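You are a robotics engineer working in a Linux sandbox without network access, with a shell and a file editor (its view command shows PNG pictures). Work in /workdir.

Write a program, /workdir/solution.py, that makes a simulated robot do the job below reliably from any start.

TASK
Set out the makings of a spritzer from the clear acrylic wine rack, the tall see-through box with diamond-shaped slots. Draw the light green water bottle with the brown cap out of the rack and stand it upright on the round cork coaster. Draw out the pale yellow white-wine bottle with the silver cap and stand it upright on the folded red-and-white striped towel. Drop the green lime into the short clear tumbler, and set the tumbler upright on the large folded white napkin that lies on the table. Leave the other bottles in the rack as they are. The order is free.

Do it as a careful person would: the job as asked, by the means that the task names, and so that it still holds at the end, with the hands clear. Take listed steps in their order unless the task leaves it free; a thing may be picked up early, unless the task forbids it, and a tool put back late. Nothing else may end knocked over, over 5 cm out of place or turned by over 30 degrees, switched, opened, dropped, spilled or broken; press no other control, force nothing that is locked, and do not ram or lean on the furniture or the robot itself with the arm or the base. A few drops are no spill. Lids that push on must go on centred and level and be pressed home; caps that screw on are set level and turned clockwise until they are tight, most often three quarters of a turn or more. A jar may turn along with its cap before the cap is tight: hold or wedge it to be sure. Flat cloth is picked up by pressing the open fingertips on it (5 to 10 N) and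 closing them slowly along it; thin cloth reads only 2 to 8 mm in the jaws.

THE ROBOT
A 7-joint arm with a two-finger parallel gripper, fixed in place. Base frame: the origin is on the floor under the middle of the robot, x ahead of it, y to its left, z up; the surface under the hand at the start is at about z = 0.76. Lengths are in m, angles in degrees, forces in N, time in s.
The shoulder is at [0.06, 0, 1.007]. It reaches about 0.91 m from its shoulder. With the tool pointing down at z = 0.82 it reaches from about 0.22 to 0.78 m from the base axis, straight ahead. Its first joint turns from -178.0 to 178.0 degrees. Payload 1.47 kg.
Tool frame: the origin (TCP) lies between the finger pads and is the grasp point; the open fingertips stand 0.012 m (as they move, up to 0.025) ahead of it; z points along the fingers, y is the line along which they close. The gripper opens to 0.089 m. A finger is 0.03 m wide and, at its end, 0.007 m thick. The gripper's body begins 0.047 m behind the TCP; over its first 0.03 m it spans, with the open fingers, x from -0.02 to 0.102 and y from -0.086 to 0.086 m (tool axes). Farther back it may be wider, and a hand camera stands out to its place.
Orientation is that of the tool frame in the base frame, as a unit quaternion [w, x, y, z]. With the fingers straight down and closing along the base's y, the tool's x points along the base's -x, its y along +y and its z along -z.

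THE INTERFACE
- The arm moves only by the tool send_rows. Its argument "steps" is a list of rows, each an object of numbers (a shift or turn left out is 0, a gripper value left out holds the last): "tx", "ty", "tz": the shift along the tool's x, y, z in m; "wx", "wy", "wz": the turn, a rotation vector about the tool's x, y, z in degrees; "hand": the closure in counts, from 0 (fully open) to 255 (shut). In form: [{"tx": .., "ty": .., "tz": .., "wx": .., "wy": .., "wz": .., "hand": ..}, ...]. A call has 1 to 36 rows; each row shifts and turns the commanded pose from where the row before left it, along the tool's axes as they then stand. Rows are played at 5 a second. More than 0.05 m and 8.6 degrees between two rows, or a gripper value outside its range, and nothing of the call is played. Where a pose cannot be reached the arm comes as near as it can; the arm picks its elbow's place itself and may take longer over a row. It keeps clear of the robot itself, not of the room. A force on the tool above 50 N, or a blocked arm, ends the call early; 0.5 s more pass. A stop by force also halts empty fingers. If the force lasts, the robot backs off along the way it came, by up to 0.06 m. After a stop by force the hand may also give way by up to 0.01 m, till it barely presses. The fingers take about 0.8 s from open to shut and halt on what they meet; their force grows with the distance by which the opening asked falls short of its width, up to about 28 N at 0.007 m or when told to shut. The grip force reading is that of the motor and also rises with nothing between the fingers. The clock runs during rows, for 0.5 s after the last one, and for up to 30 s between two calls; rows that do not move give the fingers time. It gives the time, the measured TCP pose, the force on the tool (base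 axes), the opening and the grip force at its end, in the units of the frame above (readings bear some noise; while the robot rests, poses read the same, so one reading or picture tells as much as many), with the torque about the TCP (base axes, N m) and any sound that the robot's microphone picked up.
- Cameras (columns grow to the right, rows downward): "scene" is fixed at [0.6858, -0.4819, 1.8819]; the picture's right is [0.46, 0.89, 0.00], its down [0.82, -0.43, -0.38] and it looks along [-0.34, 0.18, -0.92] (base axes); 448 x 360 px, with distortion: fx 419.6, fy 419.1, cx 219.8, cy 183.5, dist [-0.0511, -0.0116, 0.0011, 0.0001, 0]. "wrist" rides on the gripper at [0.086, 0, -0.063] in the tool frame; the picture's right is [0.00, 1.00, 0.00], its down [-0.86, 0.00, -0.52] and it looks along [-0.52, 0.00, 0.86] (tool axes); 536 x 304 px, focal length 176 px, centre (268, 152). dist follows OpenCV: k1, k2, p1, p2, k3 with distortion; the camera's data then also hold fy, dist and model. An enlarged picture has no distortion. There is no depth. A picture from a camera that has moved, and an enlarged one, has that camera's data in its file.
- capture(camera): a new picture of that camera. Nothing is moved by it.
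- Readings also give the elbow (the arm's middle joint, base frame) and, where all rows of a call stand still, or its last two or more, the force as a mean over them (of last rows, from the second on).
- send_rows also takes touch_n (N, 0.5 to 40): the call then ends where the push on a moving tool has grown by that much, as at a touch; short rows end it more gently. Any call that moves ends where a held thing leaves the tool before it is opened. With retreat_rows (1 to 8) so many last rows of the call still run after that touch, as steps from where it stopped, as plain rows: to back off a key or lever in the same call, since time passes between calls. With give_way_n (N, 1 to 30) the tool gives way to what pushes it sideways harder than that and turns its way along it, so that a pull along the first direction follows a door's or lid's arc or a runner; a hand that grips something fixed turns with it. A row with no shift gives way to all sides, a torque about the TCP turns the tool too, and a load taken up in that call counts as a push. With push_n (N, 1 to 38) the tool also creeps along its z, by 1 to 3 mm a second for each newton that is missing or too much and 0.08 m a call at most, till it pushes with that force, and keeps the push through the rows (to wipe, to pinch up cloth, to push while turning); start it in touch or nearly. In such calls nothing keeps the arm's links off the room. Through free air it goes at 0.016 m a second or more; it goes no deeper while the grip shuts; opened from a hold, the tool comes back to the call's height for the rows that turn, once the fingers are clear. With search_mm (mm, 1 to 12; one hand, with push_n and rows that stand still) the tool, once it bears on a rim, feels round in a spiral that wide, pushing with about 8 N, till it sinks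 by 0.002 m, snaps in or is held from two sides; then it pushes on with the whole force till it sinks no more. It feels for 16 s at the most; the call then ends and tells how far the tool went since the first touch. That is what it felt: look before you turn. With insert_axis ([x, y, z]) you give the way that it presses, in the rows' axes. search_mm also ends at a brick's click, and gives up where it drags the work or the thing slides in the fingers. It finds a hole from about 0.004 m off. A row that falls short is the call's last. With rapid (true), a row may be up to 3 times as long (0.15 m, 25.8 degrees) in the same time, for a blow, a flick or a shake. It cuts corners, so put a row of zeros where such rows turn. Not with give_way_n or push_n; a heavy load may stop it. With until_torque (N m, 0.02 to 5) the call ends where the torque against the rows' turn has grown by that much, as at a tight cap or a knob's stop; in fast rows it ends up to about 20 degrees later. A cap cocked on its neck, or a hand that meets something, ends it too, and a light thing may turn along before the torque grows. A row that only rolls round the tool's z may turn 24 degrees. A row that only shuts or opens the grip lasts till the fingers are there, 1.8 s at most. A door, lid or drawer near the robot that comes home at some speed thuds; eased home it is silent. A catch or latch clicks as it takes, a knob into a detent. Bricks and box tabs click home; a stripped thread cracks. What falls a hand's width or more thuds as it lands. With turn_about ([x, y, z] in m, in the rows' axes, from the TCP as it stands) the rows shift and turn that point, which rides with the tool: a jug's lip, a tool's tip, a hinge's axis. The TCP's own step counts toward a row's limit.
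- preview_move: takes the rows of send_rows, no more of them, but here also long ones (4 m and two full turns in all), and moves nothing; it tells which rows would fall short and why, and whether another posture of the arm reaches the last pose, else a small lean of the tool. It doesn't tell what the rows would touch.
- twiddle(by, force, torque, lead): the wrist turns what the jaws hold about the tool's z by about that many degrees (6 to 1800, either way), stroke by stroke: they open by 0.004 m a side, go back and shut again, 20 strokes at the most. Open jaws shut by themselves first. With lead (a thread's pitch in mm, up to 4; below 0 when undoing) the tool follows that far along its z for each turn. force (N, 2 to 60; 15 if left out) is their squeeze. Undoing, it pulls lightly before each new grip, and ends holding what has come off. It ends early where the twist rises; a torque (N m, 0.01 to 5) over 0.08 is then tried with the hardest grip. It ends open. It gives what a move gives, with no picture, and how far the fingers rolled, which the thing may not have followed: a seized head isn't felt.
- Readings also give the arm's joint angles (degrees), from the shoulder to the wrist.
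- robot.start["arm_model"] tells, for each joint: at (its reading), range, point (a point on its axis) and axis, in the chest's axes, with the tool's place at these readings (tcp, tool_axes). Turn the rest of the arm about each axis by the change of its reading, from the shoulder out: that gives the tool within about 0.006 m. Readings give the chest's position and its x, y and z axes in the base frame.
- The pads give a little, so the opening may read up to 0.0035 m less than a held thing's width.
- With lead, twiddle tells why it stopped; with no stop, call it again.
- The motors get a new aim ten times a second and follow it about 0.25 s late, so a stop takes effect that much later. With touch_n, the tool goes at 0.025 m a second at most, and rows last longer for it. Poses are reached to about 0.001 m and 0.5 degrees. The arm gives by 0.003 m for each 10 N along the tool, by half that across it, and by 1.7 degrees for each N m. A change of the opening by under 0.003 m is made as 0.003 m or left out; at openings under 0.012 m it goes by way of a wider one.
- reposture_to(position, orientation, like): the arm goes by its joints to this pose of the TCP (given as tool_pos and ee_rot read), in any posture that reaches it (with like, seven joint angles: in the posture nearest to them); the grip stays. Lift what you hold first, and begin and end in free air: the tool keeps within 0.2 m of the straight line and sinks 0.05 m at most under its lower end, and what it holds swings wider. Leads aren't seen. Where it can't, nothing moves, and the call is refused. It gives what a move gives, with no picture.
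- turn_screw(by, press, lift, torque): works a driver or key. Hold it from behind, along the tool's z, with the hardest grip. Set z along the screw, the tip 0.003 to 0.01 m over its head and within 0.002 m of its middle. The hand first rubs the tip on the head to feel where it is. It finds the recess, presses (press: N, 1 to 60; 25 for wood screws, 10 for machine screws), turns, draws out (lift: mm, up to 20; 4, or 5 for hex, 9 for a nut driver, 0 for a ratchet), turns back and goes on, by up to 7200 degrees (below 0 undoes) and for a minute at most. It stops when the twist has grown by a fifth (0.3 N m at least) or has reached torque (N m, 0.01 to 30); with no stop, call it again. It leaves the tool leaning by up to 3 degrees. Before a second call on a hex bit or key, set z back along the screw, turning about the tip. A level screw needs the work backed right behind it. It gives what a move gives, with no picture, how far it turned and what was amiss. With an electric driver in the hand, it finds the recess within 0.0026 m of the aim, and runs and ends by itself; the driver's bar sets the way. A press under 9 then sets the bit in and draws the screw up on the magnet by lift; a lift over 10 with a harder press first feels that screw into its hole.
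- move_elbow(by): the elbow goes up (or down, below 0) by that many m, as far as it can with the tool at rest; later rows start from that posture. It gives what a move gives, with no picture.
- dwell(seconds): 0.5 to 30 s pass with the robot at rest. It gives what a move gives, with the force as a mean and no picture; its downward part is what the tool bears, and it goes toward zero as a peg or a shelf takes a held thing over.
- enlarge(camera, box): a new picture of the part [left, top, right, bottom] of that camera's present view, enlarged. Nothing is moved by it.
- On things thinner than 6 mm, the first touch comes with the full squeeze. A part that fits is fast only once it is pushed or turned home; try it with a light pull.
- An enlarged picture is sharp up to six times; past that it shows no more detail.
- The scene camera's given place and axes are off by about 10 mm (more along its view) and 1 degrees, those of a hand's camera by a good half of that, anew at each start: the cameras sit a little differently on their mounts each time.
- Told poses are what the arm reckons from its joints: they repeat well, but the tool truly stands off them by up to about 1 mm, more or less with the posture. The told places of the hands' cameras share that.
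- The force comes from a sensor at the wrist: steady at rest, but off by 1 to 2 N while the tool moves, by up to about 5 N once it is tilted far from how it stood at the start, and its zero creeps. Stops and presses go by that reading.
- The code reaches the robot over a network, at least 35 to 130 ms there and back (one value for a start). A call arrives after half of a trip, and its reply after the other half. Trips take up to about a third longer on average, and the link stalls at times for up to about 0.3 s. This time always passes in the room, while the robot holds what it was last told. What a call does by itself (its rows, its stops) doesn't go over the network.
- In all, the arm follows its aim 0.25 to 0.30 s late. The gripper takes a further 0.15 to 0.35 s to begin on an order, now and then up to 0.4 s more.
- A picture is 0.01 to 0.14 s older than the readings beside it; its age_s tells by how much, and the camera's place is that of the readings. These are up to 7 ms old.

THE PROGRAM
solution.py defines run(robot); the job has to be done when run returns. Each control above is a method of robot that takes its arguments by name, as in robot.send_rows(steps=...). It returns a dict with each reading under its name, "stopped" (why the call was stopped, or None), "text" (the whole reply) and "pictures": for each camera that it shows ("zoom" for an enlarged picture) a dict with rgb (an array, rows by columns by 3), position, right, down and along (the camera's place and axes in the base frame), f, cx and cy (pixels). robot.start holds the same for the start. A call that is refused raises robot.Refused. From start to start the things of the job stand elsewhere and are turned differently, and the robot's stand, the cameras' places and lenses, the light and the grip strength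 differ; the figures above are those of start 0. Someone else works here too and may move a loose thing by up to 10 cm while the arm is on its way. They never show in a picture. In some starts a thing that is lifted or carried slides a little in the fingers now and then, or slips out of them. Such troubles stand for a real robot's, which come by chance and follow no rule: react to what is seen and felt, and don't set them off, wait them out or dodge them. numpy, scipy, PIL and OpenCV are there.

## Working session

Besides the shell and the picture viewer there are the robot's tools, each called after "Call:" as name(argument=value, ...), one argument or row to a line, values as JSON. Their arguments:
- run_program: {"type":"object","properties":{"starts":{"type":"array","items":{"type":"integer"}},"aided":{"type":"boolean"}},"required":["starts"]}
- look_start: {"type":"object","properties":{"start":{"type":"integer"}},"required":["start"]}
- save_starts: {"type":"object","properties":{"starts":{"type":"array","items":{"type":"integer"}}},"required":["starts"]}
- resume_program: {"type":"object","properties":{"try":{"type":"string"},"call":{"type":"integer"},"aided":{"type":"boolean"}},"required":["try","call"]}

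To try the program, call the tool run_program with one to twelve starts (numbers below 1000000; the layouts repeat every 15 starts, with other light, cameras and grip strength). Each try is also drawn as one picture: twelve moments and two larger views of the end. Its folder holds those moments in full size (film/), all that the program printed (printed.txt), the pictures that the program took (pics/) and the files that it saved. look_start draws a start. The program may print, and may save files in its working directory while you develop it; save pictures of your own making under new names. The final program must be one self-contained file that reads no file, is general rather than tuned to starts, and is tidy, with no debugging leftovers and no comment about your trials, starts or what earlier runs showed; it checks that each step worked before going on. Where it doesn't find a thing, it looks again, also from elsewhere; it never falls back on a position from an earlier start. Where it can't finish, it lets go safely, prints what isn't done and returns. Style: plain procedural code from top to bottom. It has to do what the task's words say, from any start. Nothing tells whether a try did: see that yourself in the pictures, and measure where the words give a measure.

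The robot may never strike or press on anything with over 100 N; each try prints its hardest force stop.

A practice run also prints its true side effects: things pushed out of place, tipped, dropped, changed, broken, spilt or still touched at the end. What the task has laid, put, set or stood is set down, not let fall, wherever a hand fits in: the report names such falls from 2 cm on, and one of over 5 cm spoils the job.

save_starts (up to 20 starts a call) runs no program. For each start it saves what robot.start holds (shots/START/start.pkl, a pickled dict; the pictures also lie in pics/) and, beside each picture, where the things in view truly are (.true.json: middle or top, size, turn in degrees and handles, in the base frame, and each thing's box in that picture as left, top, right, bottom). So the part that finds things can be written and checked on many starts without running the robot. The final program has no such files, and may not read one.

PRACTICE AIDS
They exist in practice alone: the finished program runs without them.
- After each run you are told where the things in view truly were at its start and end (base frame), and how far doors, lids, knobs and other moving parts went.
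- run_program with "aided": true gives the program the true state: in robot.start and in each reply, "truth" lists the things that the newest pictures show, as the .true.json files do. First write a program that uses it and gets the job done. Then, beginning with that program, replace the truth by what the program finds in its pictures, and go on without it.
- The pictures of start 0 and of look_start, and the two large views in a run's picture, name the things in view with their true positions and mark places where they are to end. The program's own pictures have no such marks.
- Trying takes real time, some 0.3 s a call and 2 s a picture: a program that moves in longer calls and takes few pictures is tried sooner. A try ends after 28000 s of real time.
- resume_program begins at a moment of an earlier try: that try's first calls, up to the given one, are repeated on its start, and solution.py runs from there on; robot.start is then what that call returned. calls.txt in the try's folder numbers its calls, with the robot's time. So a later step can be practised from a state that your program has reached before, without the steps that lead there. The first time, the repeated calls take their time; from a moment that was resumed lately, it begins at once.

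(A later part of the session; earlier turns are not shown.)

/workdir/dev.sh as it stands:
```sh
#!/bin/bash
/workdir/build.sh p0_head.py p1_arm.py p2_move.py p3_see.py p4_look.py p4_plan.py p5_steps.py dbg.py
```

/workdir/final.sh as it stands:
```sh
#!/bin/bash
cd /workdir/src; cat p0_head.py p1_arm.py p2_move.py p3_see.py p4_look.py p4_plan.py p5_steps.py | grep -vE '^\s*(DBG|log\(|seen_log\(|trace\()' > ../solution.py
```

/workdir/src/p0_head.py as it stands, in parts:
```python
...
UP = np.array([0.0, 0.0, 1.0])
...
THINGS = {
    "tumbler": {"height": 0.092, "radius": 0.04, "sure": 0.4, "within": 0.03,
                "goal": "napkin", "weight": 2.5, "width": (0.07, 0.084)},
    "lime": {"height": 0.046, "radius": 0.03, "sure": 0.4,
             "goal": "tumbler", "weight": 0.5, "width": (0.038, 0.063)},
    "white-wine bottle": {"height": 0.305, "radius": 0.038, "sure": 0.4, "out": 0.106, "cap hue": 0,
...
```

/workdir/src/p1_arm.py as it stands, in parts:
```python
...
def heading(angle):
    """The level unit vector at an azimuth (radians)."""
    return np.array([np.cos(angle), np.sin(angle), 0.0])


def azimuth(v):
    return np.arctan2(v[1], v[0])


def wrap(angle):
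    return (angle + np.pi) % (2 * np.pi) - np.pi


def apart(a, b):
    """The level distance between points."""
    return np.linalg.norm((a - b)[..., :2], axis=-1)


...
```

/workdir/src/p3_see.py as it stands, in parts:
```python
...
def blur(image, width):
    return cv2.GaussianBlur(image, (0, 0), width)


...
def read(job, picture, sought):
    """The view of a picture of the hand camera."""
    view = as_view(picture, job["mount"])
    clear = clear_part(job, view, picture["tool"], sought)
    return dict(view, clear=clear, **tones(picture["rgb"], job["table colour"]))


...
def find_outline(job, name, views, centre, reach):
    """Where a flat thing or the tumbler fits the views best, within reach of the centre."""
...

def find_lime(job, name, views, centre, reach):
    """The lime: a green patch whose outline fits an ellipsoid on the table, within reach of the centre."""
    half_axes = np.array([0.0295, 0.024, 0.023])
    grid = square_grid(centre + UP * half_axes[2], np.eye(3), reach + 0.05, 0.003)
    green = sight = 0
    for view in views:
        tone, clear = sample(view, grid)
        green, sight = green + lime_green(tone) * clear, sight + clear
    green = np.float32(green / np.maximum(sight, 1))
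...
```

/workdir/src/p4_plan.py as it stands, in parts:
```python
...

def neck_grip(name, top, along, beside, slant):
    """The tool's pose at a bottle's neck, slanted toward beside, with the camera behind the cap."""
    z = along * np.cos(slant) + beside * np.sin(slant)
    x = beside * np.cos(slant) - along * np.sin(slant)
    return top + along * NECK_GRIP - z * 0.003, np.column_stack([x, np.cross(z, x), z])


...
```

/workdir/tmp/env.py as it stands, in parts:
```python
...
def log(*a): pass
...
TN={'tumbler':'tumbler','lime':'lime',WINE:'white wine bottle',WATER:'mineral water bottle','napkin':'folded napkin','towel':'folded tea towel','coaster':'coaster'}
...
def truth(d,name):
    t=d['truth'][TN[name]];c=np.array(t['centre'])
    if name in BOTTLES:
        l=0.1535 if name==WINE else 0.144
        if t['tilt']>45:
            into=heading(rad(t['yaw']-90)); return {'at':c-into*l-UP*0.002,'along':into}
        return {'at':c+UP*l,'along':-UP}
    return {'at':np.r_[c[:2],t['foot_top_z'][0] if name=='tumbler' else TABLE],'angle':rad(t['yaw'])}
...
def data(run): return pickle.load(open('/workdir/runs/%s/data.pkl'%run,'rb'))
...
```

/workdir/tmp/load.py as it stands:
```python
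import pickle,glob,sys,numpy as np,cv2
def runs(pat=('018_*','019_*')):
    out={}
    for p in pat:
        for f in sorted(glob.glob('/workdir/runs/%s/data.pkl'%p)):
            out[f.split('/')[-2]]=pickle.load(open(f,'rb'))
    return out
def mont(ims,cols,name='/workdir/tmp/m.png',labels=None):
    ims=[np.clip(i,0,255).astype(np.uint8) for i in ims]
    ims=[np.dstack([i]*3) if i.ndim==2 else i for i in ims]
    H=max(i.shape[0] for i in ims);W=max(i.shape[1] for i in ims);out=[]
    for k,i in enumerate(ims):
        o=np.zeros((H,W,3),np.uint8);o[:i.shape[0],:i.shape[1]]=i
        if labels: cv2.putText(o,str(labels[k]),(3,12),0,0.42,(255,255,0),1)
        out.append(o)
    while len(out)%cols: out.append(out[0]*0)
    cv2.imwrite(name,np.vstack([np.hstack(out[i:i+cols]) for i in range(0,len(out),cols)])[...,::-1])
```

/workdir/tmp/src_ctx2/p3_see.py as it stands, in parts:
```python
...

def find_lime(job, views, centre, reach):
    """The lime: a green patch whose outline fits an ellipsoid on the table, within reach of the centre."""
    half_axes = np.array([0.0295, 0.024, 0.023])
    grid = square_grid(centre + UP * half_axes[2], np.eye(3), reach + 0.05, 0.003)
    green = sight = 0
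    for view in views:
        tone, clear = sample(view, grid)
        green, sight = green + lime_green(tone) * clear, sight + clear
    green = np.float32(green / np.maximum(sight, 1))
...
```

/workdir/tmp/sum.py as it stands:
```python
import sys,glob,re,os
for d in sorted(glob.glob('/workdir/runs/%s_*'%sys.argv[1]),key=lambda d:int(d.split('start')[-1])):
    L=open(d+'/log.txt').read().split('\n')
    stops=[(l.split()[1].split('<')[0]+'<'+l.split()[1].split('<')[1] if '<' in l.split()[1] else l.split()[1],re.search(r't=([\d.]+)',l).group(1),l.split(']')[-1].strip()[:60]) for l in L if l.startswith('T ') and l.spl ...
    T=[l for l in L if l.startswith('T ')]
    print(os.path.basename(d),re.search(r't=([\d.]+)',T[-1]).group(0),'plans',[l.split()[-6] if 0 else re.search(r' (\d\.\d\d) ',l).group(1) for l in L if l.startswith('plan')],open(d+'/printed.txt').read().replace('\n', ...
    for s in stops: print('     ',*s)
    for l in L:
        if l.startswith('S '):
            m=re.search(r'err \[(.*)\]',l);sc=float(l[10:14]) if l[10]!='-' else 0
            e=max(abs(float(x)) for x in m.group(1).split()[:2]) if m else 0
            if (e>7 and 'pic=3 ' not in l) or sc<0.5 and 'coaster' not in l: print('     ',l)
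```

```bash
cd /workdir/tmp; cat > b6.py <<'E'
from env import *
import re
for d in sorted(glob.glob('/workdir/runs/%s_*'%sys.argv[1])):
    D=data(os.path.basename(d));L=open(d+'/log.txt').read().split('\n');out=[]
    for name in BOTTLES:
        idx=[i for i,x in enumerate(D) if x['tag'].startswith('deliver') and name in x['job']['seen'] and x['job']['seen'][name]['along'][2]<-0.9]
        if not idx: continue
        x=D[idx[0]];t=truth(x,name);R=x['pic']['tool'][1];h=heading(azimuth(R[:,2]));y=np.cross(h,UP)
        rel=x['job']['seen'][name]['at']
        e=(t['at']-rel)*1000
        g=[z for z in D[:idx[0]] if z['tag'].startswith('look_again<stays')][-1];side=np.sign(g['pic']['tool'][1][:,2]@x['job']['rack'][1][:,1])
        gt=truth(g,name);gr=g['job']['rack'][1]
        yawerr=np.degrees(wrap(azimuth(gr[:,0])-azimuth(gt['along'])))
        b=[z for z in D[:idx[0]] if 'bring' in z['tag']][-1];tb=b['truth'][TN[name]]
        hang=(np.array(tb['centre'])-b['pic']['tool'][0])*1000;hb=heading(azimuth(b['pic']['tool'][1][:,2]))
        goal=truth(x,THINGS[name]['goal'])['at'];a=(rel-goal)*1000
        out.append('%s side %+d slant %2.0f yawerr %+.1f hang %+3.0f %+3.0f | aim %+3.0f %+3.0f land %+3.0f %+3.0f off %2.0f'%(name[:3],side,np.degrees(np.arccos(-R[2,2])),yawerr*side,hang@hb,hang@np.cross(hb,UP)*side,a@h,a@y*side,e@h,e@y*side,apart(t['at'],goal)*1000))
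    print(d[-11:],' || '.join(out))
E
python b6.py '02[349]'
```

```text
023_start17 whi side +1 slant 33 yawerr +0.7 hang  +3  -1 | aim  -4  +6 land  +3  -1 off  5 || wat side -1 slant 38 yawerr -0.7 hang  +7  -0 | aim  -1  +2 land  +6  -0 off  5
023_start23 whi side +1 slant 33 yawerr -0.2 hang  +3  -4 | aim  -0  +4 land  -1  +1 off  5 || wat side -1 slant 44 yawerr +0.2 hang  +7  +4 | aim  -2  -1 land  +6  -0 off  4
023_start27 whi side +1 slant 33 yawerr +0.9 hang  +0  -2 | aim +14 +15 land  +6  +2 off 26 || wat side -1 slant 44 yawerr -0.9 hang  +5  -0 | aim  +0  -8 land  +5  -0 off  9
023_start28 whi side +1 slant 33 yawerr +1.6 hang  -0  -0 | aim  -3  +5 land  +1  +1 off  6 || wat side +1 slant 33 yawerr +1.6 hang  +4  -1 | aim -11  -1 land  +6  -3 off  6
023_start29 whi side +1 slant 33 yawerr +0.9 hang  -2  -2 | aim  -4  +9 land  -4  -4 off  9 || wat side +1 slant 33 yawerr +0.9 hang  +3  -1 | aim  +1  +3 land  +2  -1 off  4
023_start30 whi side +1 slant 33 yawerr +0.7 hang  +2  -2 | aim  -3  -1 land  +4  -7 off  8 || wat side -1 slant 33 yawerr -0.7 hang  +5  -0 | aim  +1  -1 land  +5  +1 off  6
023_start31 whi side +1 slant 38 yawerr +0.9 hang  +0  -2 | aim  +1  -0 land  -0  -4 off  4 || wat side -1 slant 38 yawerr -0.9 hang  +7  +0 | aim  -1  +3 land  +7  -0 off  6
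023_start32 whi side +1 slant 33 yawerr +0.4 hang  +1  -2 | aim  -5  +5 land  -2  -3 off  7 || wat side +1 slant 33 yawerr +0.4 hang  +8  +1 | aim  -5  -0 land  +8  +3 off  4
023_start33 whi side +1 slant 33 yawerr +1.0 hang  +3  -3 | aim  -4  +7 land  +4  -5 off  2 || wat side -1 slant 38 yawerr -1.0 hang  +6  -1 | aim  -2  +3 land  +6  +0 off  5
023_start34 whi side +1 slant 38 yawerr +0.5 hang  +4  +1 | aim  -4  +0 land  +6  +4 off  5 || wat side -1 slant 44 yawerr -0.5 hang  +1  +0 | aim  -3  +3 land  +2  -1 off  2
024_start35 whi side +1 slant 33 yawerr -0.0 hang  +2  -2 | aim  -1  +4 land  +1  -2 off  2 || wat side -1 slant 38 yawerr +0.0 hang  +5  -4 | aim  -8  -9 land  +4  -9 off 18
024_start36 whi side +1 slant 33 yawerr +0.6 hang  +2  -2 | aim  -4  +4 land  +2  -3 off  2 || wat side -1 slant 38 yawerr -0.6 hang  +8  -0 | aim  -3  -1 land  +8  -1 off  5
024_start37 whi side +1 slant 33 yawerr +0.2 hang  +1  -0 | aim  +3  +3 land  +3  -2 off  7 || wat side -1 slant 33 yawerr -0.2 hang  +7  +0 | aim  -2  +2 land  +7  +1 off  6
024_start38 
024_start39 whi side +1 slant 33 yawerr -0.0 hang  +2  -3 | aim  +0 +13 land  +4  -1 off 12 || wat side -1 slant 38 yawerr +0.0 hang  +8  -5 | aim  -1  -6 land  +9  -1 off 10
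024_start40 whi side +1 slant 33 yawerr +0.9 hang  +1  -3 | aim  -0  -1 land  -0 -37 off 38 || wat side -1 slant 38 yawerr -0.9 hang  +8  +0 | aim  -1  +2 land  +8  -0 off  7
024_start41 whi side +1 slant 33 yawerr +1.3 hang  -2  -2 | aim  +1  -2 land  -3  -5 off  7 || wat side -1 slant 33 yawerr -1.3 hang  +4  -1 | aim  +0  +4 land  +4  -1 off  5
024_start42 whi side +1 slant 38 yawerr +0.9 hang  +2  -1 | aim +14 +14 land  +4  -1 off 22 || wat side -1 slant 38 yawerr -0.9 hang  +8  -0 | aim  +0 -11 land  +7  -1 off 14
024_start43 whi side +1 slant 33 yawerr +0.6 hang  -3  +1 | aim  +1  +1 land  -1  +3 off  4 || wat side -1 slant 38 yawerr -0.6 hang  +5  -4 | aim -10  -2 land  +3  -5 off 10
024_start44 whi side +1 slant 33 yawerr +0.8 hang  -2  +0 | aim  -5  +6 land  -6  +2 off 13 || wat side -1 slant 39 yawerr -0.8 hang  +6  +0 | aim  -3  +4 land  +6  -1 off  4
024_start45 whi side +1 slant 38 yawerr +0.5 hang  -1  -2 | aim  +0  +6 land  +0  -4 off  2 || wat side -1 slant 38 yawerr -0.5 hang  +5  +0 | aim  -1  +2 land  +6  -0 off  5
024_start46 whi side +1 slant 33 yawerr -0.8 hang  +4  -1 | aim  -2  +2 land  +6  -2 off  3 || wat side -1 slant 33 yawerr +0.8 hang  +4  -0 | aim  +1  +4 land  +5  +0 off  7
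029_start47 whi side +1 slant 33 yawerr +1.3 hang  -6  -1 | aim  -2  -0 land  -6  -2 off  8 || wat side +1 slant 33 yawerr +1.3 hang  +5  -3 | aim  -1  +0 land  +5  -1 off  5
029_start48 whi side +1 slant 33 yawerr +1.4 hang  +1  -3 | aim  -4  +2 land  -3  -5 off  7 || wat side -1 slant 38 yawerr -1.4 hang  +3  +1 | aim  -3  +1 land  +3  +1 off  2
029_start49 whi side +1 slant 33 yawerr -0.9 hang  +5  -2 | aim  -7  +7 land  +4  -5 off  4 || wat side -1 slant 33 yawerr +0.9 hang  +1  -4 | aim  -0  +1 land  +1 -10 off  9
029_start50 whi side +1 slant 33 yawerr +0.5 hang  +3  -2 | aim  -0  +1 land  +1  -4 off  3 || wat side -1 slant 33 yawerr -0.5 hang  +2  -2 | aim  -7  -8 land  +2  -1 off 10
029_start51 whi side +1 slant 33 yawerr +1.1 hang  -1  -3 | aim  -4  +3 land  -2  -4 off  6 || wat side -1 slant 38 yawerr -1.1 hang  +6  -1 | aim  -6  +3 land  +6  -0 off  2
029_start52 whi side +1 slant 33 yawerr -0.2 hang  +8  -2 | aim  -2  +5 land  +4  -3 off  2 || wat side -1 slant 38 yawerr +0.2 hang  +6  +0 | aim  -2  +3 land  +6  +0 off  5
029_start53 whi side +1 slant 33 yawerr +0.3 hang  +1  -2 | aim  +3  +1 land  +0  +1 off  4 || wat side -1 slant 44 yawerr -0.3 hang  +5  -1 | aim  -2  -0 land  +5  -1 off  3
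029_start54 whi side +1 slant 33 yawerr +0.3 hang  +2  -3 | aim  +3 +10 land  +4  -0 off 12 || wat side +1 slant 33 yawerr +0.3 hang  +3  -5 | aim  +4 -12 land  +1 -10 off 22
029_start55 whi side +1 slant 33 yawerr +0.8 hang  +2  -3 | aim  -3  +2 land  +5  -6 off  4 || wat side -1 slant 38 yawerr -0.8 hang  +6  +2 | aim  +0  +0 land  +6  -1 off  6
029_start56 whi side +1 slant 33 yawerr +1.5 hang  +2  -0 | aim  -0  +6 land  +1  -2 off  4 || wat side +1 slant 33 yawerr +1.5 hang  +6  -0 | aim  +3  +1 land  +6  -1 off  9
029_start57 whi side +1 slant 33 yawerr +0.5 hang  +3  -0 | aim +14 +13 land  +8  +3 off 27 || wat side -1 slant 33 yawerr -0.5 hang  +5  -4 | aim  +3 -10 land  +1 -11 off 21
029_start58 whi side +1 slant 33 yawerr +1.4 hang  +2  -2 | aim  -3  -3 land  +2  -3 off  6 || wat side -1 slant 38 yawerr -1.4 hang +14  +3 | aim -15  +3 land +18  +5 off  9
```

```bash
cd /workdir; python tmp/sum.py 029; ./final.sh; awk 'length>120{print FNR": "$0}' solution.py; python - <<'E'
import ast,re
src=open('/workdir/solution.py').read();t=ast.parse(src)
defs=[n.name for n in t.body if isinstance(n,(ast.FunctionDef,ast.ClassDef))]
for n in t.body:
    if isinstance(n,ast.Assign):
        for x in ast.walk(n):
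            if isinstance(x,ast.Name) and isinstance(x.ctx,ast.Store): defs.append(x.id)
loads=[x.id for x in ast.walk(t) if isinstance(x,ast.Name) and isinstance(x.ctx,ast.Load)]
print('unused',[d for d in defs if d not in loads])
import builtins
for f in [n for n in t.body if isinstance(n,ast.FunctionDef)]:
    st={x.id for x in ast.walk(f) if isinstance(x,ast.Name) and isinstance(x.ctx,ast.Store)}|{a.arg for x in ast.walk(f) if isinstance(x,ast.arguments) for a in x.args+([x.vararg] if x.vararg else [])+([x.kwarg] if x.kwarg else [])}|{x.name for x in ast.walk(f) if isinstance(x,(ast.FunctionDef,ast.ExceptHandler)) and x is not f}
    ld={x.id for x in ast.walk(f) if isinstance(x,ast.Name) and isinstance(x.ctx,ast.Load)}
    un=st-ld-{'_',None};ud=ld-st-set(defs)-set(dir(builtins))-{'np','cv2','ndimage','least_squares','Rotation','chain','product','suppress'}
    sh=st&set(defs)
    if un or ud or sh: print(f.name,'unused',un,'undefined',ud,'shadows',sh)
print([f.name for f in t.body if isinstance(f,ast.FunctionDef) and not ast.get_docstring(f)])
print(re.findall(r'\n\n\n\n',src), [m for m in re.findall(r'.*\n?\n# -----.*',src) if not m.startswith('\n')])
E
sed -n '/^# -* looking/,/^# -* the room/p' solution.py
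```

```text
029_start47 t=243.6 plans ['0.92', '0.70', '0.63', '0.59'] 
      run_path<move 72.9 stopped in row 14: the force on the tool changed by as much 
      run_path<move 154.6 stopped in row 10: the force on the tool changed by as much 
      run_path<move 217.0 stopped in row 10: the force on the tool changed by as much 
      S coaster 0.00 n=0 pic=23 [ 0.385 -0.388  0.76 ] err [-7. 18.  0.]
      S tumbler 0.43 n=3 pic=26 [ 0.255 -0.236  0.767] err [-0.  1.  1.]
029_start48 t=234.5 plans ['1.00', '0.94', '0.56', '0.66'] 
      run_path<move 68.8 stopped in row 14: the force on the tool changed by as much 
      run_path<move 155.5 stopped in row 10: the force on the tool changed by as much 
      run_path<move 211.8 stopped in row 12: the force on the tool changed by as much 
      S tumbler 0.46 n=3 pic=26 [ 0.442 -0.251  0.767] err [2. 0. 1.]
029_start49 t=231.4 plans ['0.94', '0.95', '0.61', '0.61'] 
      run_path<move 63.2 stopped in row 14: the force on the tool changed by as much 
      run_path<move 143.4 stopped in row 12: the force on the tool changed by as much 
      run_path<move 206.6 stopped in row 12: the force on the tool changed by as much 
      S towel   0.63 n=1 pic=17 [ 0.296 -0.596  0.76 ] err [ 1. -9.  0.]
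029_start50 t=244.0 plans ['0.89', '1.00', '0.60', '0.38'] 
      run_path<move 75.8 stopped in row 14: the force on the tool changed by as much 
      run_path<move 161.3 stopped in row 11: the force on the tool changed by as much 
      run_path<move 222.6 stopped in row 12: the force on the tool changed by as much 
029_start51 t=233.6 plans ['0.98', '0.95', '0.58', '0.82'] 
      run_path<move 66.0 stopped in row 14: the force on the tool changed by as much 
      run_path<move 148.2 stopped in row 10: the force on the tool changed by as much 
      run_path<move 211.7 stopped in row 10: the force on the tool changed by as much 
029_start52 t=230.8 plans ['0.92', '1.00', '0.61', '0.81'] 
      run_path<move 69.5 stopped in row 14: the force on the tool changed by as much 
      run_path<move 147.1 stopped in row 10: the force on the tool changed by as much 
      run_path<move 207.6 stopped in row 10: the force on the tool changed by as much 
029_start53 t=260.0 plans ['0.94', '1.00', '0.60', '0.43'] 
      run_path<move 82.0 stopped in row 14: the force on the tool changed by as much 
      run_path<move 162.4 stopped in row 10: the force on the tool changed by as much 
      run_path<move 228.3 stopped in row 11: the force on the tool changed by as much 
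      S white-w 0.21 n=3 pic=25 [ 0.216 -0.653  1.079] err [-19.  -4.  -2.]
      S water b 0.25 n=3 pic=26 [ 0.4   -0.672  1.05 ] err [-14.  15.  -0.]
029_start54 t=233.2 plans ['0.98', '0.97', '0.58', '0.63'] 
      run_path<move 63.8 stopped in row 14: the force on the tool changed by as much 
      run_path<move 148.7 stopped in row 10: the force on the tool changed by as much 
      run_path<move 205.7 stopped in row 12: the force on the tool changed by as much 
029_start55 t=261.7 plans ['0.95', '0.67', '0.58', '0.70'] 
      run_path<move 69.5 stopped in row 14: the force on the tool changed by as much 
      run_path<move 161.7 stopped in row 11: the force on the tool changed by as much 
      run_path<move 232.6 stopped in row 11: the force on the tool changed by as much 
029_start56 t=225.0 plans ['0.74', '0.31', '0.63', '0.51'] 
      run_path<move 66.2 stopped in row 14: the force on the tool changed by as much 
      run_path<move 145.6 stopped in row 11: the force on the tool changed by as much 
      run_path<move 200.6 stopped in row 9: the force on the tool changed by as much a
029_start57 t=239.2 plans ['0.98', '1.00', '0.60', '0.69'] 
      run_path<move 73.9 stopped in row 14: the force on the tool changed by as much 
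      run_path<move 156.6 stopped in row 10: the force on the tool changed by as much 
      run_path<move 216.6 stopped in row 12: the force on the tool changed by as much 
      S towel   0.44 n=1 pic=17 [ 0.126 -0.626  0.76 ] err [ 2. -1.  0.]
      S coaster 0.45 n=1 pic=23 [ 0.049 -0.525  0.76 ] err [-10.   6.   0.]
029_start58 t=249.1 plans ['0.80', '0.87', '0.48', '0.61', '0.90'] 
      run_path<move 78.8 stopped in row 14: the force on the tool changed by as much 
      run_path<move 163.2 stopped in row 11: the force on the tool changed by as much 
      run_path<move 226.6 stopped in row 10: the force on the tool changed by as much 
      S napkin  0.49 n=1 pic=13 [ 0.386 -0.238  0.76 ] err [-0.  2.  0.]
unused ['run']
find_lime unused {'name'} undefined set() shadows set()
neck_grip unused {'name'} undefined set() shadows set()
['unit', 'azimuth', 'wrap', 'turn', 'backed_off', 'raised', 'measured_pose', 'move', 'ramp', 'blur', 'disc', 'project', 'rays', 'saturated', 'point_at', 'lime_green', 'take_picture', 'racked', 'look_again', 'possible_grips', 'require', 'run']
[] []
# ---------------------------------------------------------------- looking
# job["seen"] tells for each thing where it is "at": the middle of its foot, with its "angle", or for
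# a bottle the top of its cap, with the direction "along" which its foot lies. job["missing"] names
# the things that have to be looked for, though the arm still keeps clear of their old places.

def take_picture(job, camera="wrist"):
    picture = job["robot"].capture(camera=camera)["pictures"][camera]
    return dict(picture, tool=measured_pose(job["reply"]))


def pictures_from(job, poses):
    """Visit each of the poses that the arm can get to, and take a picture there."""
    for pose in poses:
        if go(job, pose):
            yield take_picture(job)


def vantages(job, places):
    """Tool poses from (azimuth off the rack, distance, height over the table, heading, pitch)."""
    ahead = azimuth(job["arm"]["ahead"])
    return [(heading(ahead + rad(off)) * distance + UP * (TABLE + height), tool_axes(ahead + rad(facing), rad(pitch)))
            for off, distance, height, facing, pitch in places]


def racked(job, name):
    return name in BOTTLES and name in job["seen"] and job["seen"][name]["along"][2] > -0.5


def in_place(job, name):
    """Whether a thing was last seen upright on or in its goal."""
    seen, goal = job["seen"], THINGS[name]["goal"]
    if {name, goal} & job["missing"] or racked(job, name):
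        return False
    return apart(seen[name]["at"], seen[goal]["at"]) < THINGS[goal]["within"]


def ground(job, point):
    """The point at the level of what lies on the table there."""
    for name in MATS:
        if name in job["seen"] and apart(point, job["seen"][name]["at"]) < THINGS[name]["radius"]:
            return np.r_[point[:2], TABLE + THINGS[name]["height"]]
    return np.r_[point[:2], TABLE]


def find(job, name, views, reach):
    """The score and the place of a thing's best fit within reach of where it was last seen."""
    last = job["seen"].get(name)
    if racked(job, name):
        depths = np.linspace(-1, 1, 41) * min(reach, 0.04) if len(views) > 1 else [0.0]
        return find_cap(name, views, last["at"], last["along"], min(reach, 0.03), depths)
    if name in BOTTLES:
        depths = np.arange(-0.012, 0.013, 0.004) if reach > NEARBY else [0.0]
        return find_cap(name, views, last["at"], -UP, min(reach, ASTRAY), depths)
    centre = last["at"] if last else job["rack"][0] - job["rack"][1][:, 0] * 0.3
    if name in MATS or not last:
        centre = np.r_[centre[:2], TABLE]
    else:
        centre = ground(job, centre) + UP * 0.012 * (name == "lime" and in_place(job, name))
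    return (find_lime if name == "lime" else find_outline)(job, name, views, centre, reach)


def sighting(job, name, views, reach):
    """By how much a thing shows more clearly than it has to, and where. A new place needs more proof."""
    fits = []
    for within, doubt in [(reach, 0.15)] + [(NEARBY, 0)] * (name in job["seen"]):
        score, found = find(job, name, views, within)
        fits.append((score - THINGS[name]["sure"] - doubt, found))
    return max(fits, key=lambda fit: fit[0])


def locate(job, name, pictures, reach=ASTRAY):
    """Note where the pictures show a thing, if they do. For a mat that shows poorly, the fixed camera helps."""
    margin, found = sighting(job, name, [read(job, picture, name) for picture in pictures], reach)
    if margin < 0.04 and name in MATS and "scene shift" in job:
        view = read_scene(job, take_picture(job, "scene"), name, job["scene shift"])
        other, place = sighting(job, name, [view], reach)
        if other > margin:
            unmoved = name in job["seen"] and apart(place["at"], job["seen"][name]["at"]) < 0.012
            margin, found = other, job["seen"][name] if unmoved else place
    if margin > 0:
        job["seen"][name] = found
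        job["missing"].discard(name)
    return margin > 0


def look_again(job, name):
    return locate(job, name, [take_picture(job)])


def rack_pictures(job):
    """Pairs of pictures of the rack's top row, from the front left and the front right."""
    face, (into, left, _) = job["rack"][0], job["rack"][1].T
    for distance, height, pitch in ((0.29, 0.03, 15), (0.26, 0.07, 25), (0.33, 0.02, 25)):
        pair = list(pictures_from(job, [(face - into * distance + left * 0.12 * side + UP * height,
                                         tool_axes(azimuth(into) - rad(15) * side, rad(pitch))) for side in (1, -1)]))
        if len(pair) == 2:
            yield pair


def table_pictures(job, name):
    """Time and again the last few pictures of a tour: round a thing's last place, then over the table."""
    poses, pictures = vantages(job, TABLE_VIEWS + SEARCH_VIEWS), []
    if name in job["seen"]:
        place = job["seen"][name]["at"]
        poses[:0] = [backed_off((place, tool_axes(azimuth(place) + rad(swing), rad(45))), distance)
                     for swing, distance in ((20, 0.2), (-20, 0.2), (0, 0.3))]
    for picture in pictures_from(job, poses):
        pictures = pictures[-2:] + [picture]
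        yield pictures


def search(job, name):
    """Look for a thing from one place after another, till it shows."""
    job["missing"].add(name)
    tour = rack_pictures(job) if racked(job, name) else table_pictures(job, name)
    return any(locate(job, name, pictures, ANYWHERE) for pictures in tour)


def in_sight(job, pose, name):
    """The share of a thing's outline that the camera would see with the tool at a pose."""
    (position, axes), told = pose, job["robot"].start["pictures"]["wrist"]
    origin, turned = measured_pose(job["robot"].start)
    moved = {key: axes @ turned.T @ told[key] for key in ("right", "down", "along")}
    view = as_view(dict(told, position=position + axes @ turned.T @ (told["position"] - origin), **moved), job["mount"])
    rim = outline(name, job["seen"][name]["angle"])[0][None]
    points = job["seen"][name]["at"] + np.dstack([rim.real, rim.imag, np.full(rim.shape, THINGS[name]["height"])])
    pixels = np.float32(project(view, points))
    return cv2.remap(clear_part(job, view, pose, name), pixels, None, cv2.INTER_LINEAR).mean()


def set_rack(job, caps, into):
    """Note the two bottles' caps and the rack's frame."""
    job["seen"].update({name: {"at": caps[name], "along": into} for name in BOTTLES})
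    face = np.mean([caps[name] + into * THINGS[name]["out"] for name in BOTTLES], 0)
    job["rack"] = face, np.column_stack([into, np.cross(UP, into), UP])


def find_rack(job, pictures):
    """Find the water bottle from above, and the wine bottle in the slot beside it."""
    for picture in pictures:
        view = read(job, picture, WATER)
        score, water = find_water_bottle(job, view)
        into = water["along"]
        beside = [water["at"] + into * (THINGS[WATER]["out"] - THINGS[WINE]["out"]) + np.cross(UP, into) * offset
                  for offset in (SLOT_PITCH, -SLOT_PITCH)]
        yellow = [yellowness(view, top, into) for top in beside]
        if score > 0.45 and max(yellow) > 0.25:
            return set_rack(job, {WATER: water["at"], WINE: beside[np.argmax(yellow)]}, into)
    raise Setback("the two bottles don't show in the rack")


def measure_rack(job):
    """Measure the brown cap, then the silver one beside it. The line between them gives the rack's turn."""
    into, left, _ = job["rack"][1].T
    for pair in rack_pictures(job):
        caps, scores, shift = {}, [], 0
        for name, reach in ((WATER, 0.04), (WINE, 0.02)):
            views, rough = [read(job, picture, name) for picture in pair], job["seen"][name]["at"]
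            score, found = find_cap(name, views, rough + shift, into, 0.75 * reach, np.arange(-reach, reach, 0.002))
            caps[name], shift = found["at"], found["at"] - rough
            scores.append(score - THINGS[name]["sure"])
        across = caps[WINE] - caps[WATER] + into * (THINGS[WINE]["out"] - THINGS[WATER]["out"])
        if min(scores) > 0 and abs(np.linalg.norm(across) - SLOT_PITCH) < 0.006:
            job["missing"] -= set(BOTTLES)
            return set_rack(job, caps, heading(azimuth(np.cross(across * (across @ left), UP))))
    raise Setback("the bottles' caps can't be measured")


def align_scene(job):
    """Find how far the fixed camera is off, from the mats that both cameras show."""
    view = read_scene(job, take_picture(job, "scene"), None, 0)
    fits = {name: find(job, name, [view], 0.07) for name in MATS if name in job["seen"]}
    shifts = [job["seen"][name]["at"] - found["at"] for name, (score, found) in fits.items() if score > 0.65]
    if shifts:
        job["scene shift"] = np.mean(shifts, 0)


def survey(job):
    """Calibrate the cameras and find the rack, its two bottles and the things on the table."""
    pictures = list(pictures_from(job, vantages(job, TABLE_VIEWS + RACK_VIEWS[:1])))
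    if len(pictures) < 2:
        raise Setback("the arm can't get a view of the table")
    of_table = pictures[:-1]
    job["table colour"] = np.median([picture["rgb"][60:180] for picture in of_table], axis=(0, 1, 2))
    calibrate(job, pictures, [])
    find_rack(job, chain(pictures[-1:], pictures_from(job, vantages(job, RACK_VIEWS[1:]))))
    calibrate(job, pictures, [name for name in ("coaster", "napkin") if locate(job, name, of_table, ANYWHERE)])
    unseen = [name for name in (*MATS, "tumbler", "lime") if not locate(job, name, of_table, ANYWHERE)]
    align_scene(job)
    for name in unseen:
        if not locate(job, name, of_table, ANYWHERE):
            search(job, name)
    measure_rack(job)


def inspect(job):
    """Look over the table once more. A mat that a thing stands on may be too well hidden to show."""
    pictures = list(pictures_from(job, vantages(job, TABLE_VIEWS)))
    for name in (*ORDER, *MATS):
        if not racked(job, name):
            if not (pictures and locate(job, name, pictures)) and name not in MATS:
                search(job, name)


# ---------------------------------------------------------------- the room
```

```bash
cd /workdir; python - <<'E'
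def sub(f,a,b,n=1):
    s=open('src/'+f).read(); assert s.count(a)==n,(f,a,s.count(a)); open('src/'+f,'w').write(s.replace(a,b))
sub('p4_plan.py','neck_grip(name, ','neck_grip(',3)
sub('p3_see.py','def find_lime(job, name, views','def find_lime(job, views')
sub('p4_look.py','''    return (find_lime if name == "lime" else find_outline)(job, name, views, centre, reach)
''','''    return find_lime(job, views, centre, reach) if name == "lime" else find_outline(job, name, views, centre, reach)
''')
E
sed -i "s/and 'set_down' not in l\[:40\]/and '<lower' not in l[:40]/" tmp/sum.py; ./dev.sh
```

```text
(no output)
```

Call:
save_starts(
  starts=[200,201,202,203,204,205,206,207,208,209,210,211,212,213,214,215,216,217,218,219],
)

```text
shots/200: start.pkl, pics/000_scene.true.json, pics/000_wrist.true.json
shots/201: start.pkl, pics/000_scene.true.json, pics/000_wrist.true.json
shots/202: start.pkl, pics/000_scene.true.json, pics/000_wrist.true.json
shots/203: start.pkl, pics/000_scene.true.json, pics/000_wrist.true.json
shots/204: start.pkl, pics/000_scene.true.json, pics/000_wrist.true.json
shots/205: start.pkl, pics/000_scene.true.json, pics/000_wrist.true.json
shots/206: start.pkl, pics/000_scene.true.json, pics/000_wrist.true.json
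shots/207: start.pkl, pics/000_scene.true.json, pics/000_wrist.true.json
shots/208: start.pkl, pics/000_scene.true.json, pics/000_wrist.true.json
shots/209: start.pkl, pics/000_scene.true.json, pics/000_wrist.true.json
shots/210: start.pkl, pics/000_scene.true.json, pics/000_wrist.true.json
shots/211: start.pkl, pics/000_scene.true.json, pics/000_wrist.true.json
shots/212: start.pkl, pics/000_scene.true.json, pics/000_wrist.true.json
shots/213: start.pkl, pics/000_scene.true.json, pics/000_wrist.true.json
shots/214: start.pkl, pics/000_scene.true.json, pics/000_wrist.true.json
shots/215: start.pkl, pics/000_scene.true.json, pics/000_wrist.true.json
shots/216: start.pkl, pics/000_scene.true.json, pics/000_wrist.true.json
shots/217: start.pkl, pics/000_scene.true.json, pics/000_wrist.true.json
shots/218: start.pkl, pics/000_scene.true.json, pics/000_wrist.true.json
shots/219: start.pkl, pics/000_scene.true.json, pics/000_wrist.true.json
```

Call:
save_starts(
  starts=[220,221,222,223,224,225,226,227,228,229,230,231,232,233,234,235,236,237,238,239],
)

```text
shots/220: start.pkl, pics/000_scene.true.json, pics/000_wrist.true.json
shots/221: start.pkl, pics/000_scene.true.json, pics/000_wrist.true.json
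shots/222: start.pkl, pics/000_scene.true.json, pics/000_wrist.true.json
shots/223: start.pkl, pics/000_scene.true.json, pics/000_wrist.true.json
shots/224: start.pkl, pics/000_scene.true.json, pics/000_wrist.true.json
shots/225: start.pkl, pics/000_scene.true.json, pics/000_wrist.true.json
shots/226: start.pkl, pics/000_scene.true.json, pics/000_wrist.true.json
shots/227: start.pkl, pics/000_scene.true.json, pics/000_wrist.true.json
shots/228: start.pkl, pics/000_scene.true.json, pics/000_wrist.true.json
shots/229: start.pkl, pics/000_scene.true.json, pics/000_wrist.true.json
shots/230: start.pkl, pics/000_scene.true.json, pics/000_wrist.true.json
shots/231: start.pkl, pics/000_scene.true.json, pics/000_wrist.true.json
shots/232: start.pkl, pics/000_scene.true.json, pics/000_wrist.true.json
shots/233: start.pkl, pics/000_scene.true.json, pics/000_wrist.true.json
shots/234: start.pkl, pics/000_scene.true.json, pics/000_wrist.true.json
shots/235: start.pkl, pics/000_scene.true.json, pics/000_wrist.true.json
shots/236: start.pkl, pics/000_scene.true.json, pics/000_wrist.true.json
shots/237: start.pkl, pics/000_scene.true.json, pics/000_wrist.true.json
shots/238: start.pkl, pics/000_scene.true.json, pics/000_wrist.true.json
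shots/239: start.pkl, pics/000_scene.true.json, pics/000_wrist.true.json
```

Call:
save_starts(
  starts=[240,241,242,243,244,245,246,247,248,249,250,251,252,253,254,255,256,257,258,259],
)

```text
shots/240: start.pkl, pics/000_scene.true.json, pics/000_wrist.true.json
shots/241: start.pkl, pics/000_scene.true.json, pics/000_wrist.true.json
shots/242: start.pkl, pics/000_scene.true.json, pics/000_wrist.true.json
shots/243: start.pkl, pics/000_scene.true.json, pics/000_wrist.true.json
shots/244: start.pkl, pics/000_scene.true.json, pics/000_wrist.true.json
shots/245: start.pkl, pics/000_scene.true.json, pics/000_wrist.true.json
shots/246: start.pkl, pics/000_scene.true.json, pics/000_wrist.true.json
shots/247: start.pkl, pics/000_scene.true.json, pics/000_wrist.true.json
shots/248: start.pkl, pics/000_scene.true.json, pics/000_wrist.true.json
shots/249: start.pkl, pics/000_scene.true.json, pics/000_wrist.true.json
shots/250: start.pkl, pics/000_scene.true.json, pics/000_wrist.true.json
shots/251: start.pkl, pics/000_scene.true.json, pics/000_wrist.true.json
shots/252: start.pkl, pics/000_scene.true.json, pics/000_wrist.true.json
shots/253: start.pkl, pics/000_scene.true.json, pics/000_wrist.true.json
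shots/254: start.pkl, pics/000_scene.true.json, pics/000_wrist.true.json
shots/255: start.pkl, pics/000_scene.true.json, pics/000_wrist.true.json
shots/256: start.pkl, pics/000_scene.true.json, pics/000_wrist.true.json
shots/257: start.pkl, pics/000_scene.true.json, pics/000_wrist.true.json
shots/258: start.pkl, pics/000_scene.true.json, pics/000_wrist.true.json
shots/259: start.pkl, pics/000_scene.true.json, pics/000_wrist.true.json
```

Call:
save_starts(
  starts=[260,261,262,263,264,265,266,267,268,269,270,271,272,273,274,275,276,277,278,279],
)

```text
shots/260: start.pkl, pics/000_scene.true.json, pics/000_wrist.true.json
shots/261: start.pkl, pics/000_scene.true.json, pics/000_wrist.true.json
shots/262: start.pkl, pics/000_scene.true.json, pics/000_wrist.true.json
shots/263: start.pkl, pics/000_scene.true.json, pics/000_wrist.true.json
shots/264: start.pkl, pics/000_scene.true.json, pics/000_wrist.true.json
shots/265: start.pkl, pics/000_scene.true.json, pics/000_wrist.true.json
shots/266: start.pkl, pics/000_scene.true.json, pics/000_wrist.true.json
shots/267: start.pkl, pics/000_scene.true.json, pics/000_wrist.true.json
shots/268: start.pkl, pics/000_scene.true.json, pics/000_wrist.true.json
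shots/269: start.pkl, pics/000_scene.true.json, pics/000_wrist.true.json
shots/270: start.pkl, pics/000_scene.true.json, pics/000_wrist.true.json
shots/271: start.pkl, pics/000_scene.true.json, pics/000_wrist.true.json
shots/272: start.pkl, pics/000_scene.true.json, pics/000_wrist.true.json
shots/273: start.pkl, pics/000_scene.true.json, pics/000_wrist.true.json
shots/274: start.pkl, pics/000_scene.true.json, pics/000_wrist.true.json
shots/275: start.pkl, pics/000_scene.true.json, pics/000_wrist.true.json
shots/276: start.pkl, pics/000_scene.true.json, pics/000_wrist.true.json
shots/277: start.pkl, pics/000_scene.true.json, pics/000_wrist.true.json
shots/278: start.pkl, pics/000_scene.true.json, pics/000_wrist.true.json
shots/279: start.pkl, pics/000_scene.true.json, pics/000_wrist.true.json
```

Call:
save_starts(
  starts=[280,281,282,283,284,285,286,287,288,289,290,291,292,293,294,295,296,297,298,299],
)

```text
shots/280: start.pkl, pics/000_scene.true.json, pics/000_wrist.true.json
shots/281: start.pkl, pics/000_scene.true.json, pics/000_wrist.true.json
shots/282: start.pkl, pics/000_scene.true.json, pics/000_wrist.true.json
shots/283: start.pkl, pics/000_scene.true.json, pics/000_wrist.true.json
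shots/284: start.pkl, pics/000_scene.true.json, pics/000_wrist.true.json
shots/285: start.pkl, pics/000_scene.true.json, pics/000_wrist.true.json
shots/286: start.pkl, pics/000_scene.true.json, pics/000_wrist.true.json
shots/287: start.pkl, pics/000_scene.true.json, pics/000_wrist.true.json
shots/288: start.pkl, pics/000_scene.true.json, pics/000_wrist.true.json
shots/289: start.pkl, pics/000_scene.true.json, pics/000_wrist.true.json
shots/290: start.pkl, pics/000_scene.true.json, pics/000_wrist.true.json
shots/291: start.pkl, pics/000_scene.true.json, pics/000_wrist.true.json
shots/292: start.pkl, pics/000_scene.true.json, pics/000_wrist.true.json
shots/293: start.pkl, pics/000_scene.true.json, pics/000_wrist.true.json
shots/294: start.pkl, pics/000_scene.true.json, pics/000_wrist.true.json
shots/295: start.pkl, pics/000_scene.true.json, pics/000_wrist.true.json
shots/296: start.pkl, pics/000_scene.true.json, pics/000_wrist.true.json
shots/297: start.pkl, pics/000_scene.true.json, pics/000_wrist.true.json
shots/298: start.pkl, pics/000_scene.true.json, pics/000_wrist.true.json
shots/299: start.pkl, pics/000_scene.true.json, pics/000_wrist.true.json
```

```bash
cd /workdir/tmp; cat > b7.py <<'E'
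from env import *
rows={}
for s in sorted(map(int,os.listdir('/workdir/shots'))):
    im=pickle.load(open('/workdir/shots/%d/start.pkl'%s,'rb'))['pictures']['wrist']['rgb'].astype(np.float32)
    g=im[...,1];m=np.median(im[20:180],(0,1))
    lap=np.abs(g-blur(g,1.0));fing=im[255:275,120:150]
    rows[s]=[np.log(m[1]),np.log(m[0]/m[1]),np.log(m[2]/m[1]),np.log(np.percentile(lap[200:],97)/m[1]),np.log(np.median(lap)/m[1])]
S=np.array(list(rows));X=np.array(list(rows.values()))
for l in range(15): X[S%15==l]-=np.median(X[S%15==l],0)
for k,n in enumerate(['bright','red','blue','sharp','grain']):
    o=np.argsort(X[:,k]);print(n,[(int(S[i]),round(float(X[i,k]),2)) for i in np.r_[o[:5],o[-5:]]])
E
python b7.py
```

```text
bright [(251, -0.36), (4, -0.32), (206, -0.29), (44, -0.28), (268, -0.25), (275, 0.26), (216, 0.3), (248, 0.31), (9, 0.31), (17, 0.58)]
red [(272, -0.13), (226, -0.12), (11, -0.09), (257, -0.09), (282, -0.09), (41, 0.06), (35, 0.06), (4, 0.06), (265, 0.08), (274, 0.1)]
blue [(4, -0.09), (291, -0.08), (265, -0.07), (270, -0.07), (41, -0.07), (225, 0.08), (272, 0.08), (7, 0.09), (258, 0.09), (244, 0.1)]
sharp [(231, -0.73), (234, -0.63), (259, -0.62), (218, -0.61), (202, -0.56), (247, 0.69), (289, 0.71), (292, 0.76), (260, 0.85), (270, 0.86)]
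grain [(259, -0.67), (208, -0.65), (30, -0.62), (17, -0.58), (225, -0.57), (262, 0.5), (209, 0.54), (243, 0.64), (297, 0.7), (251, 0.76)]
```

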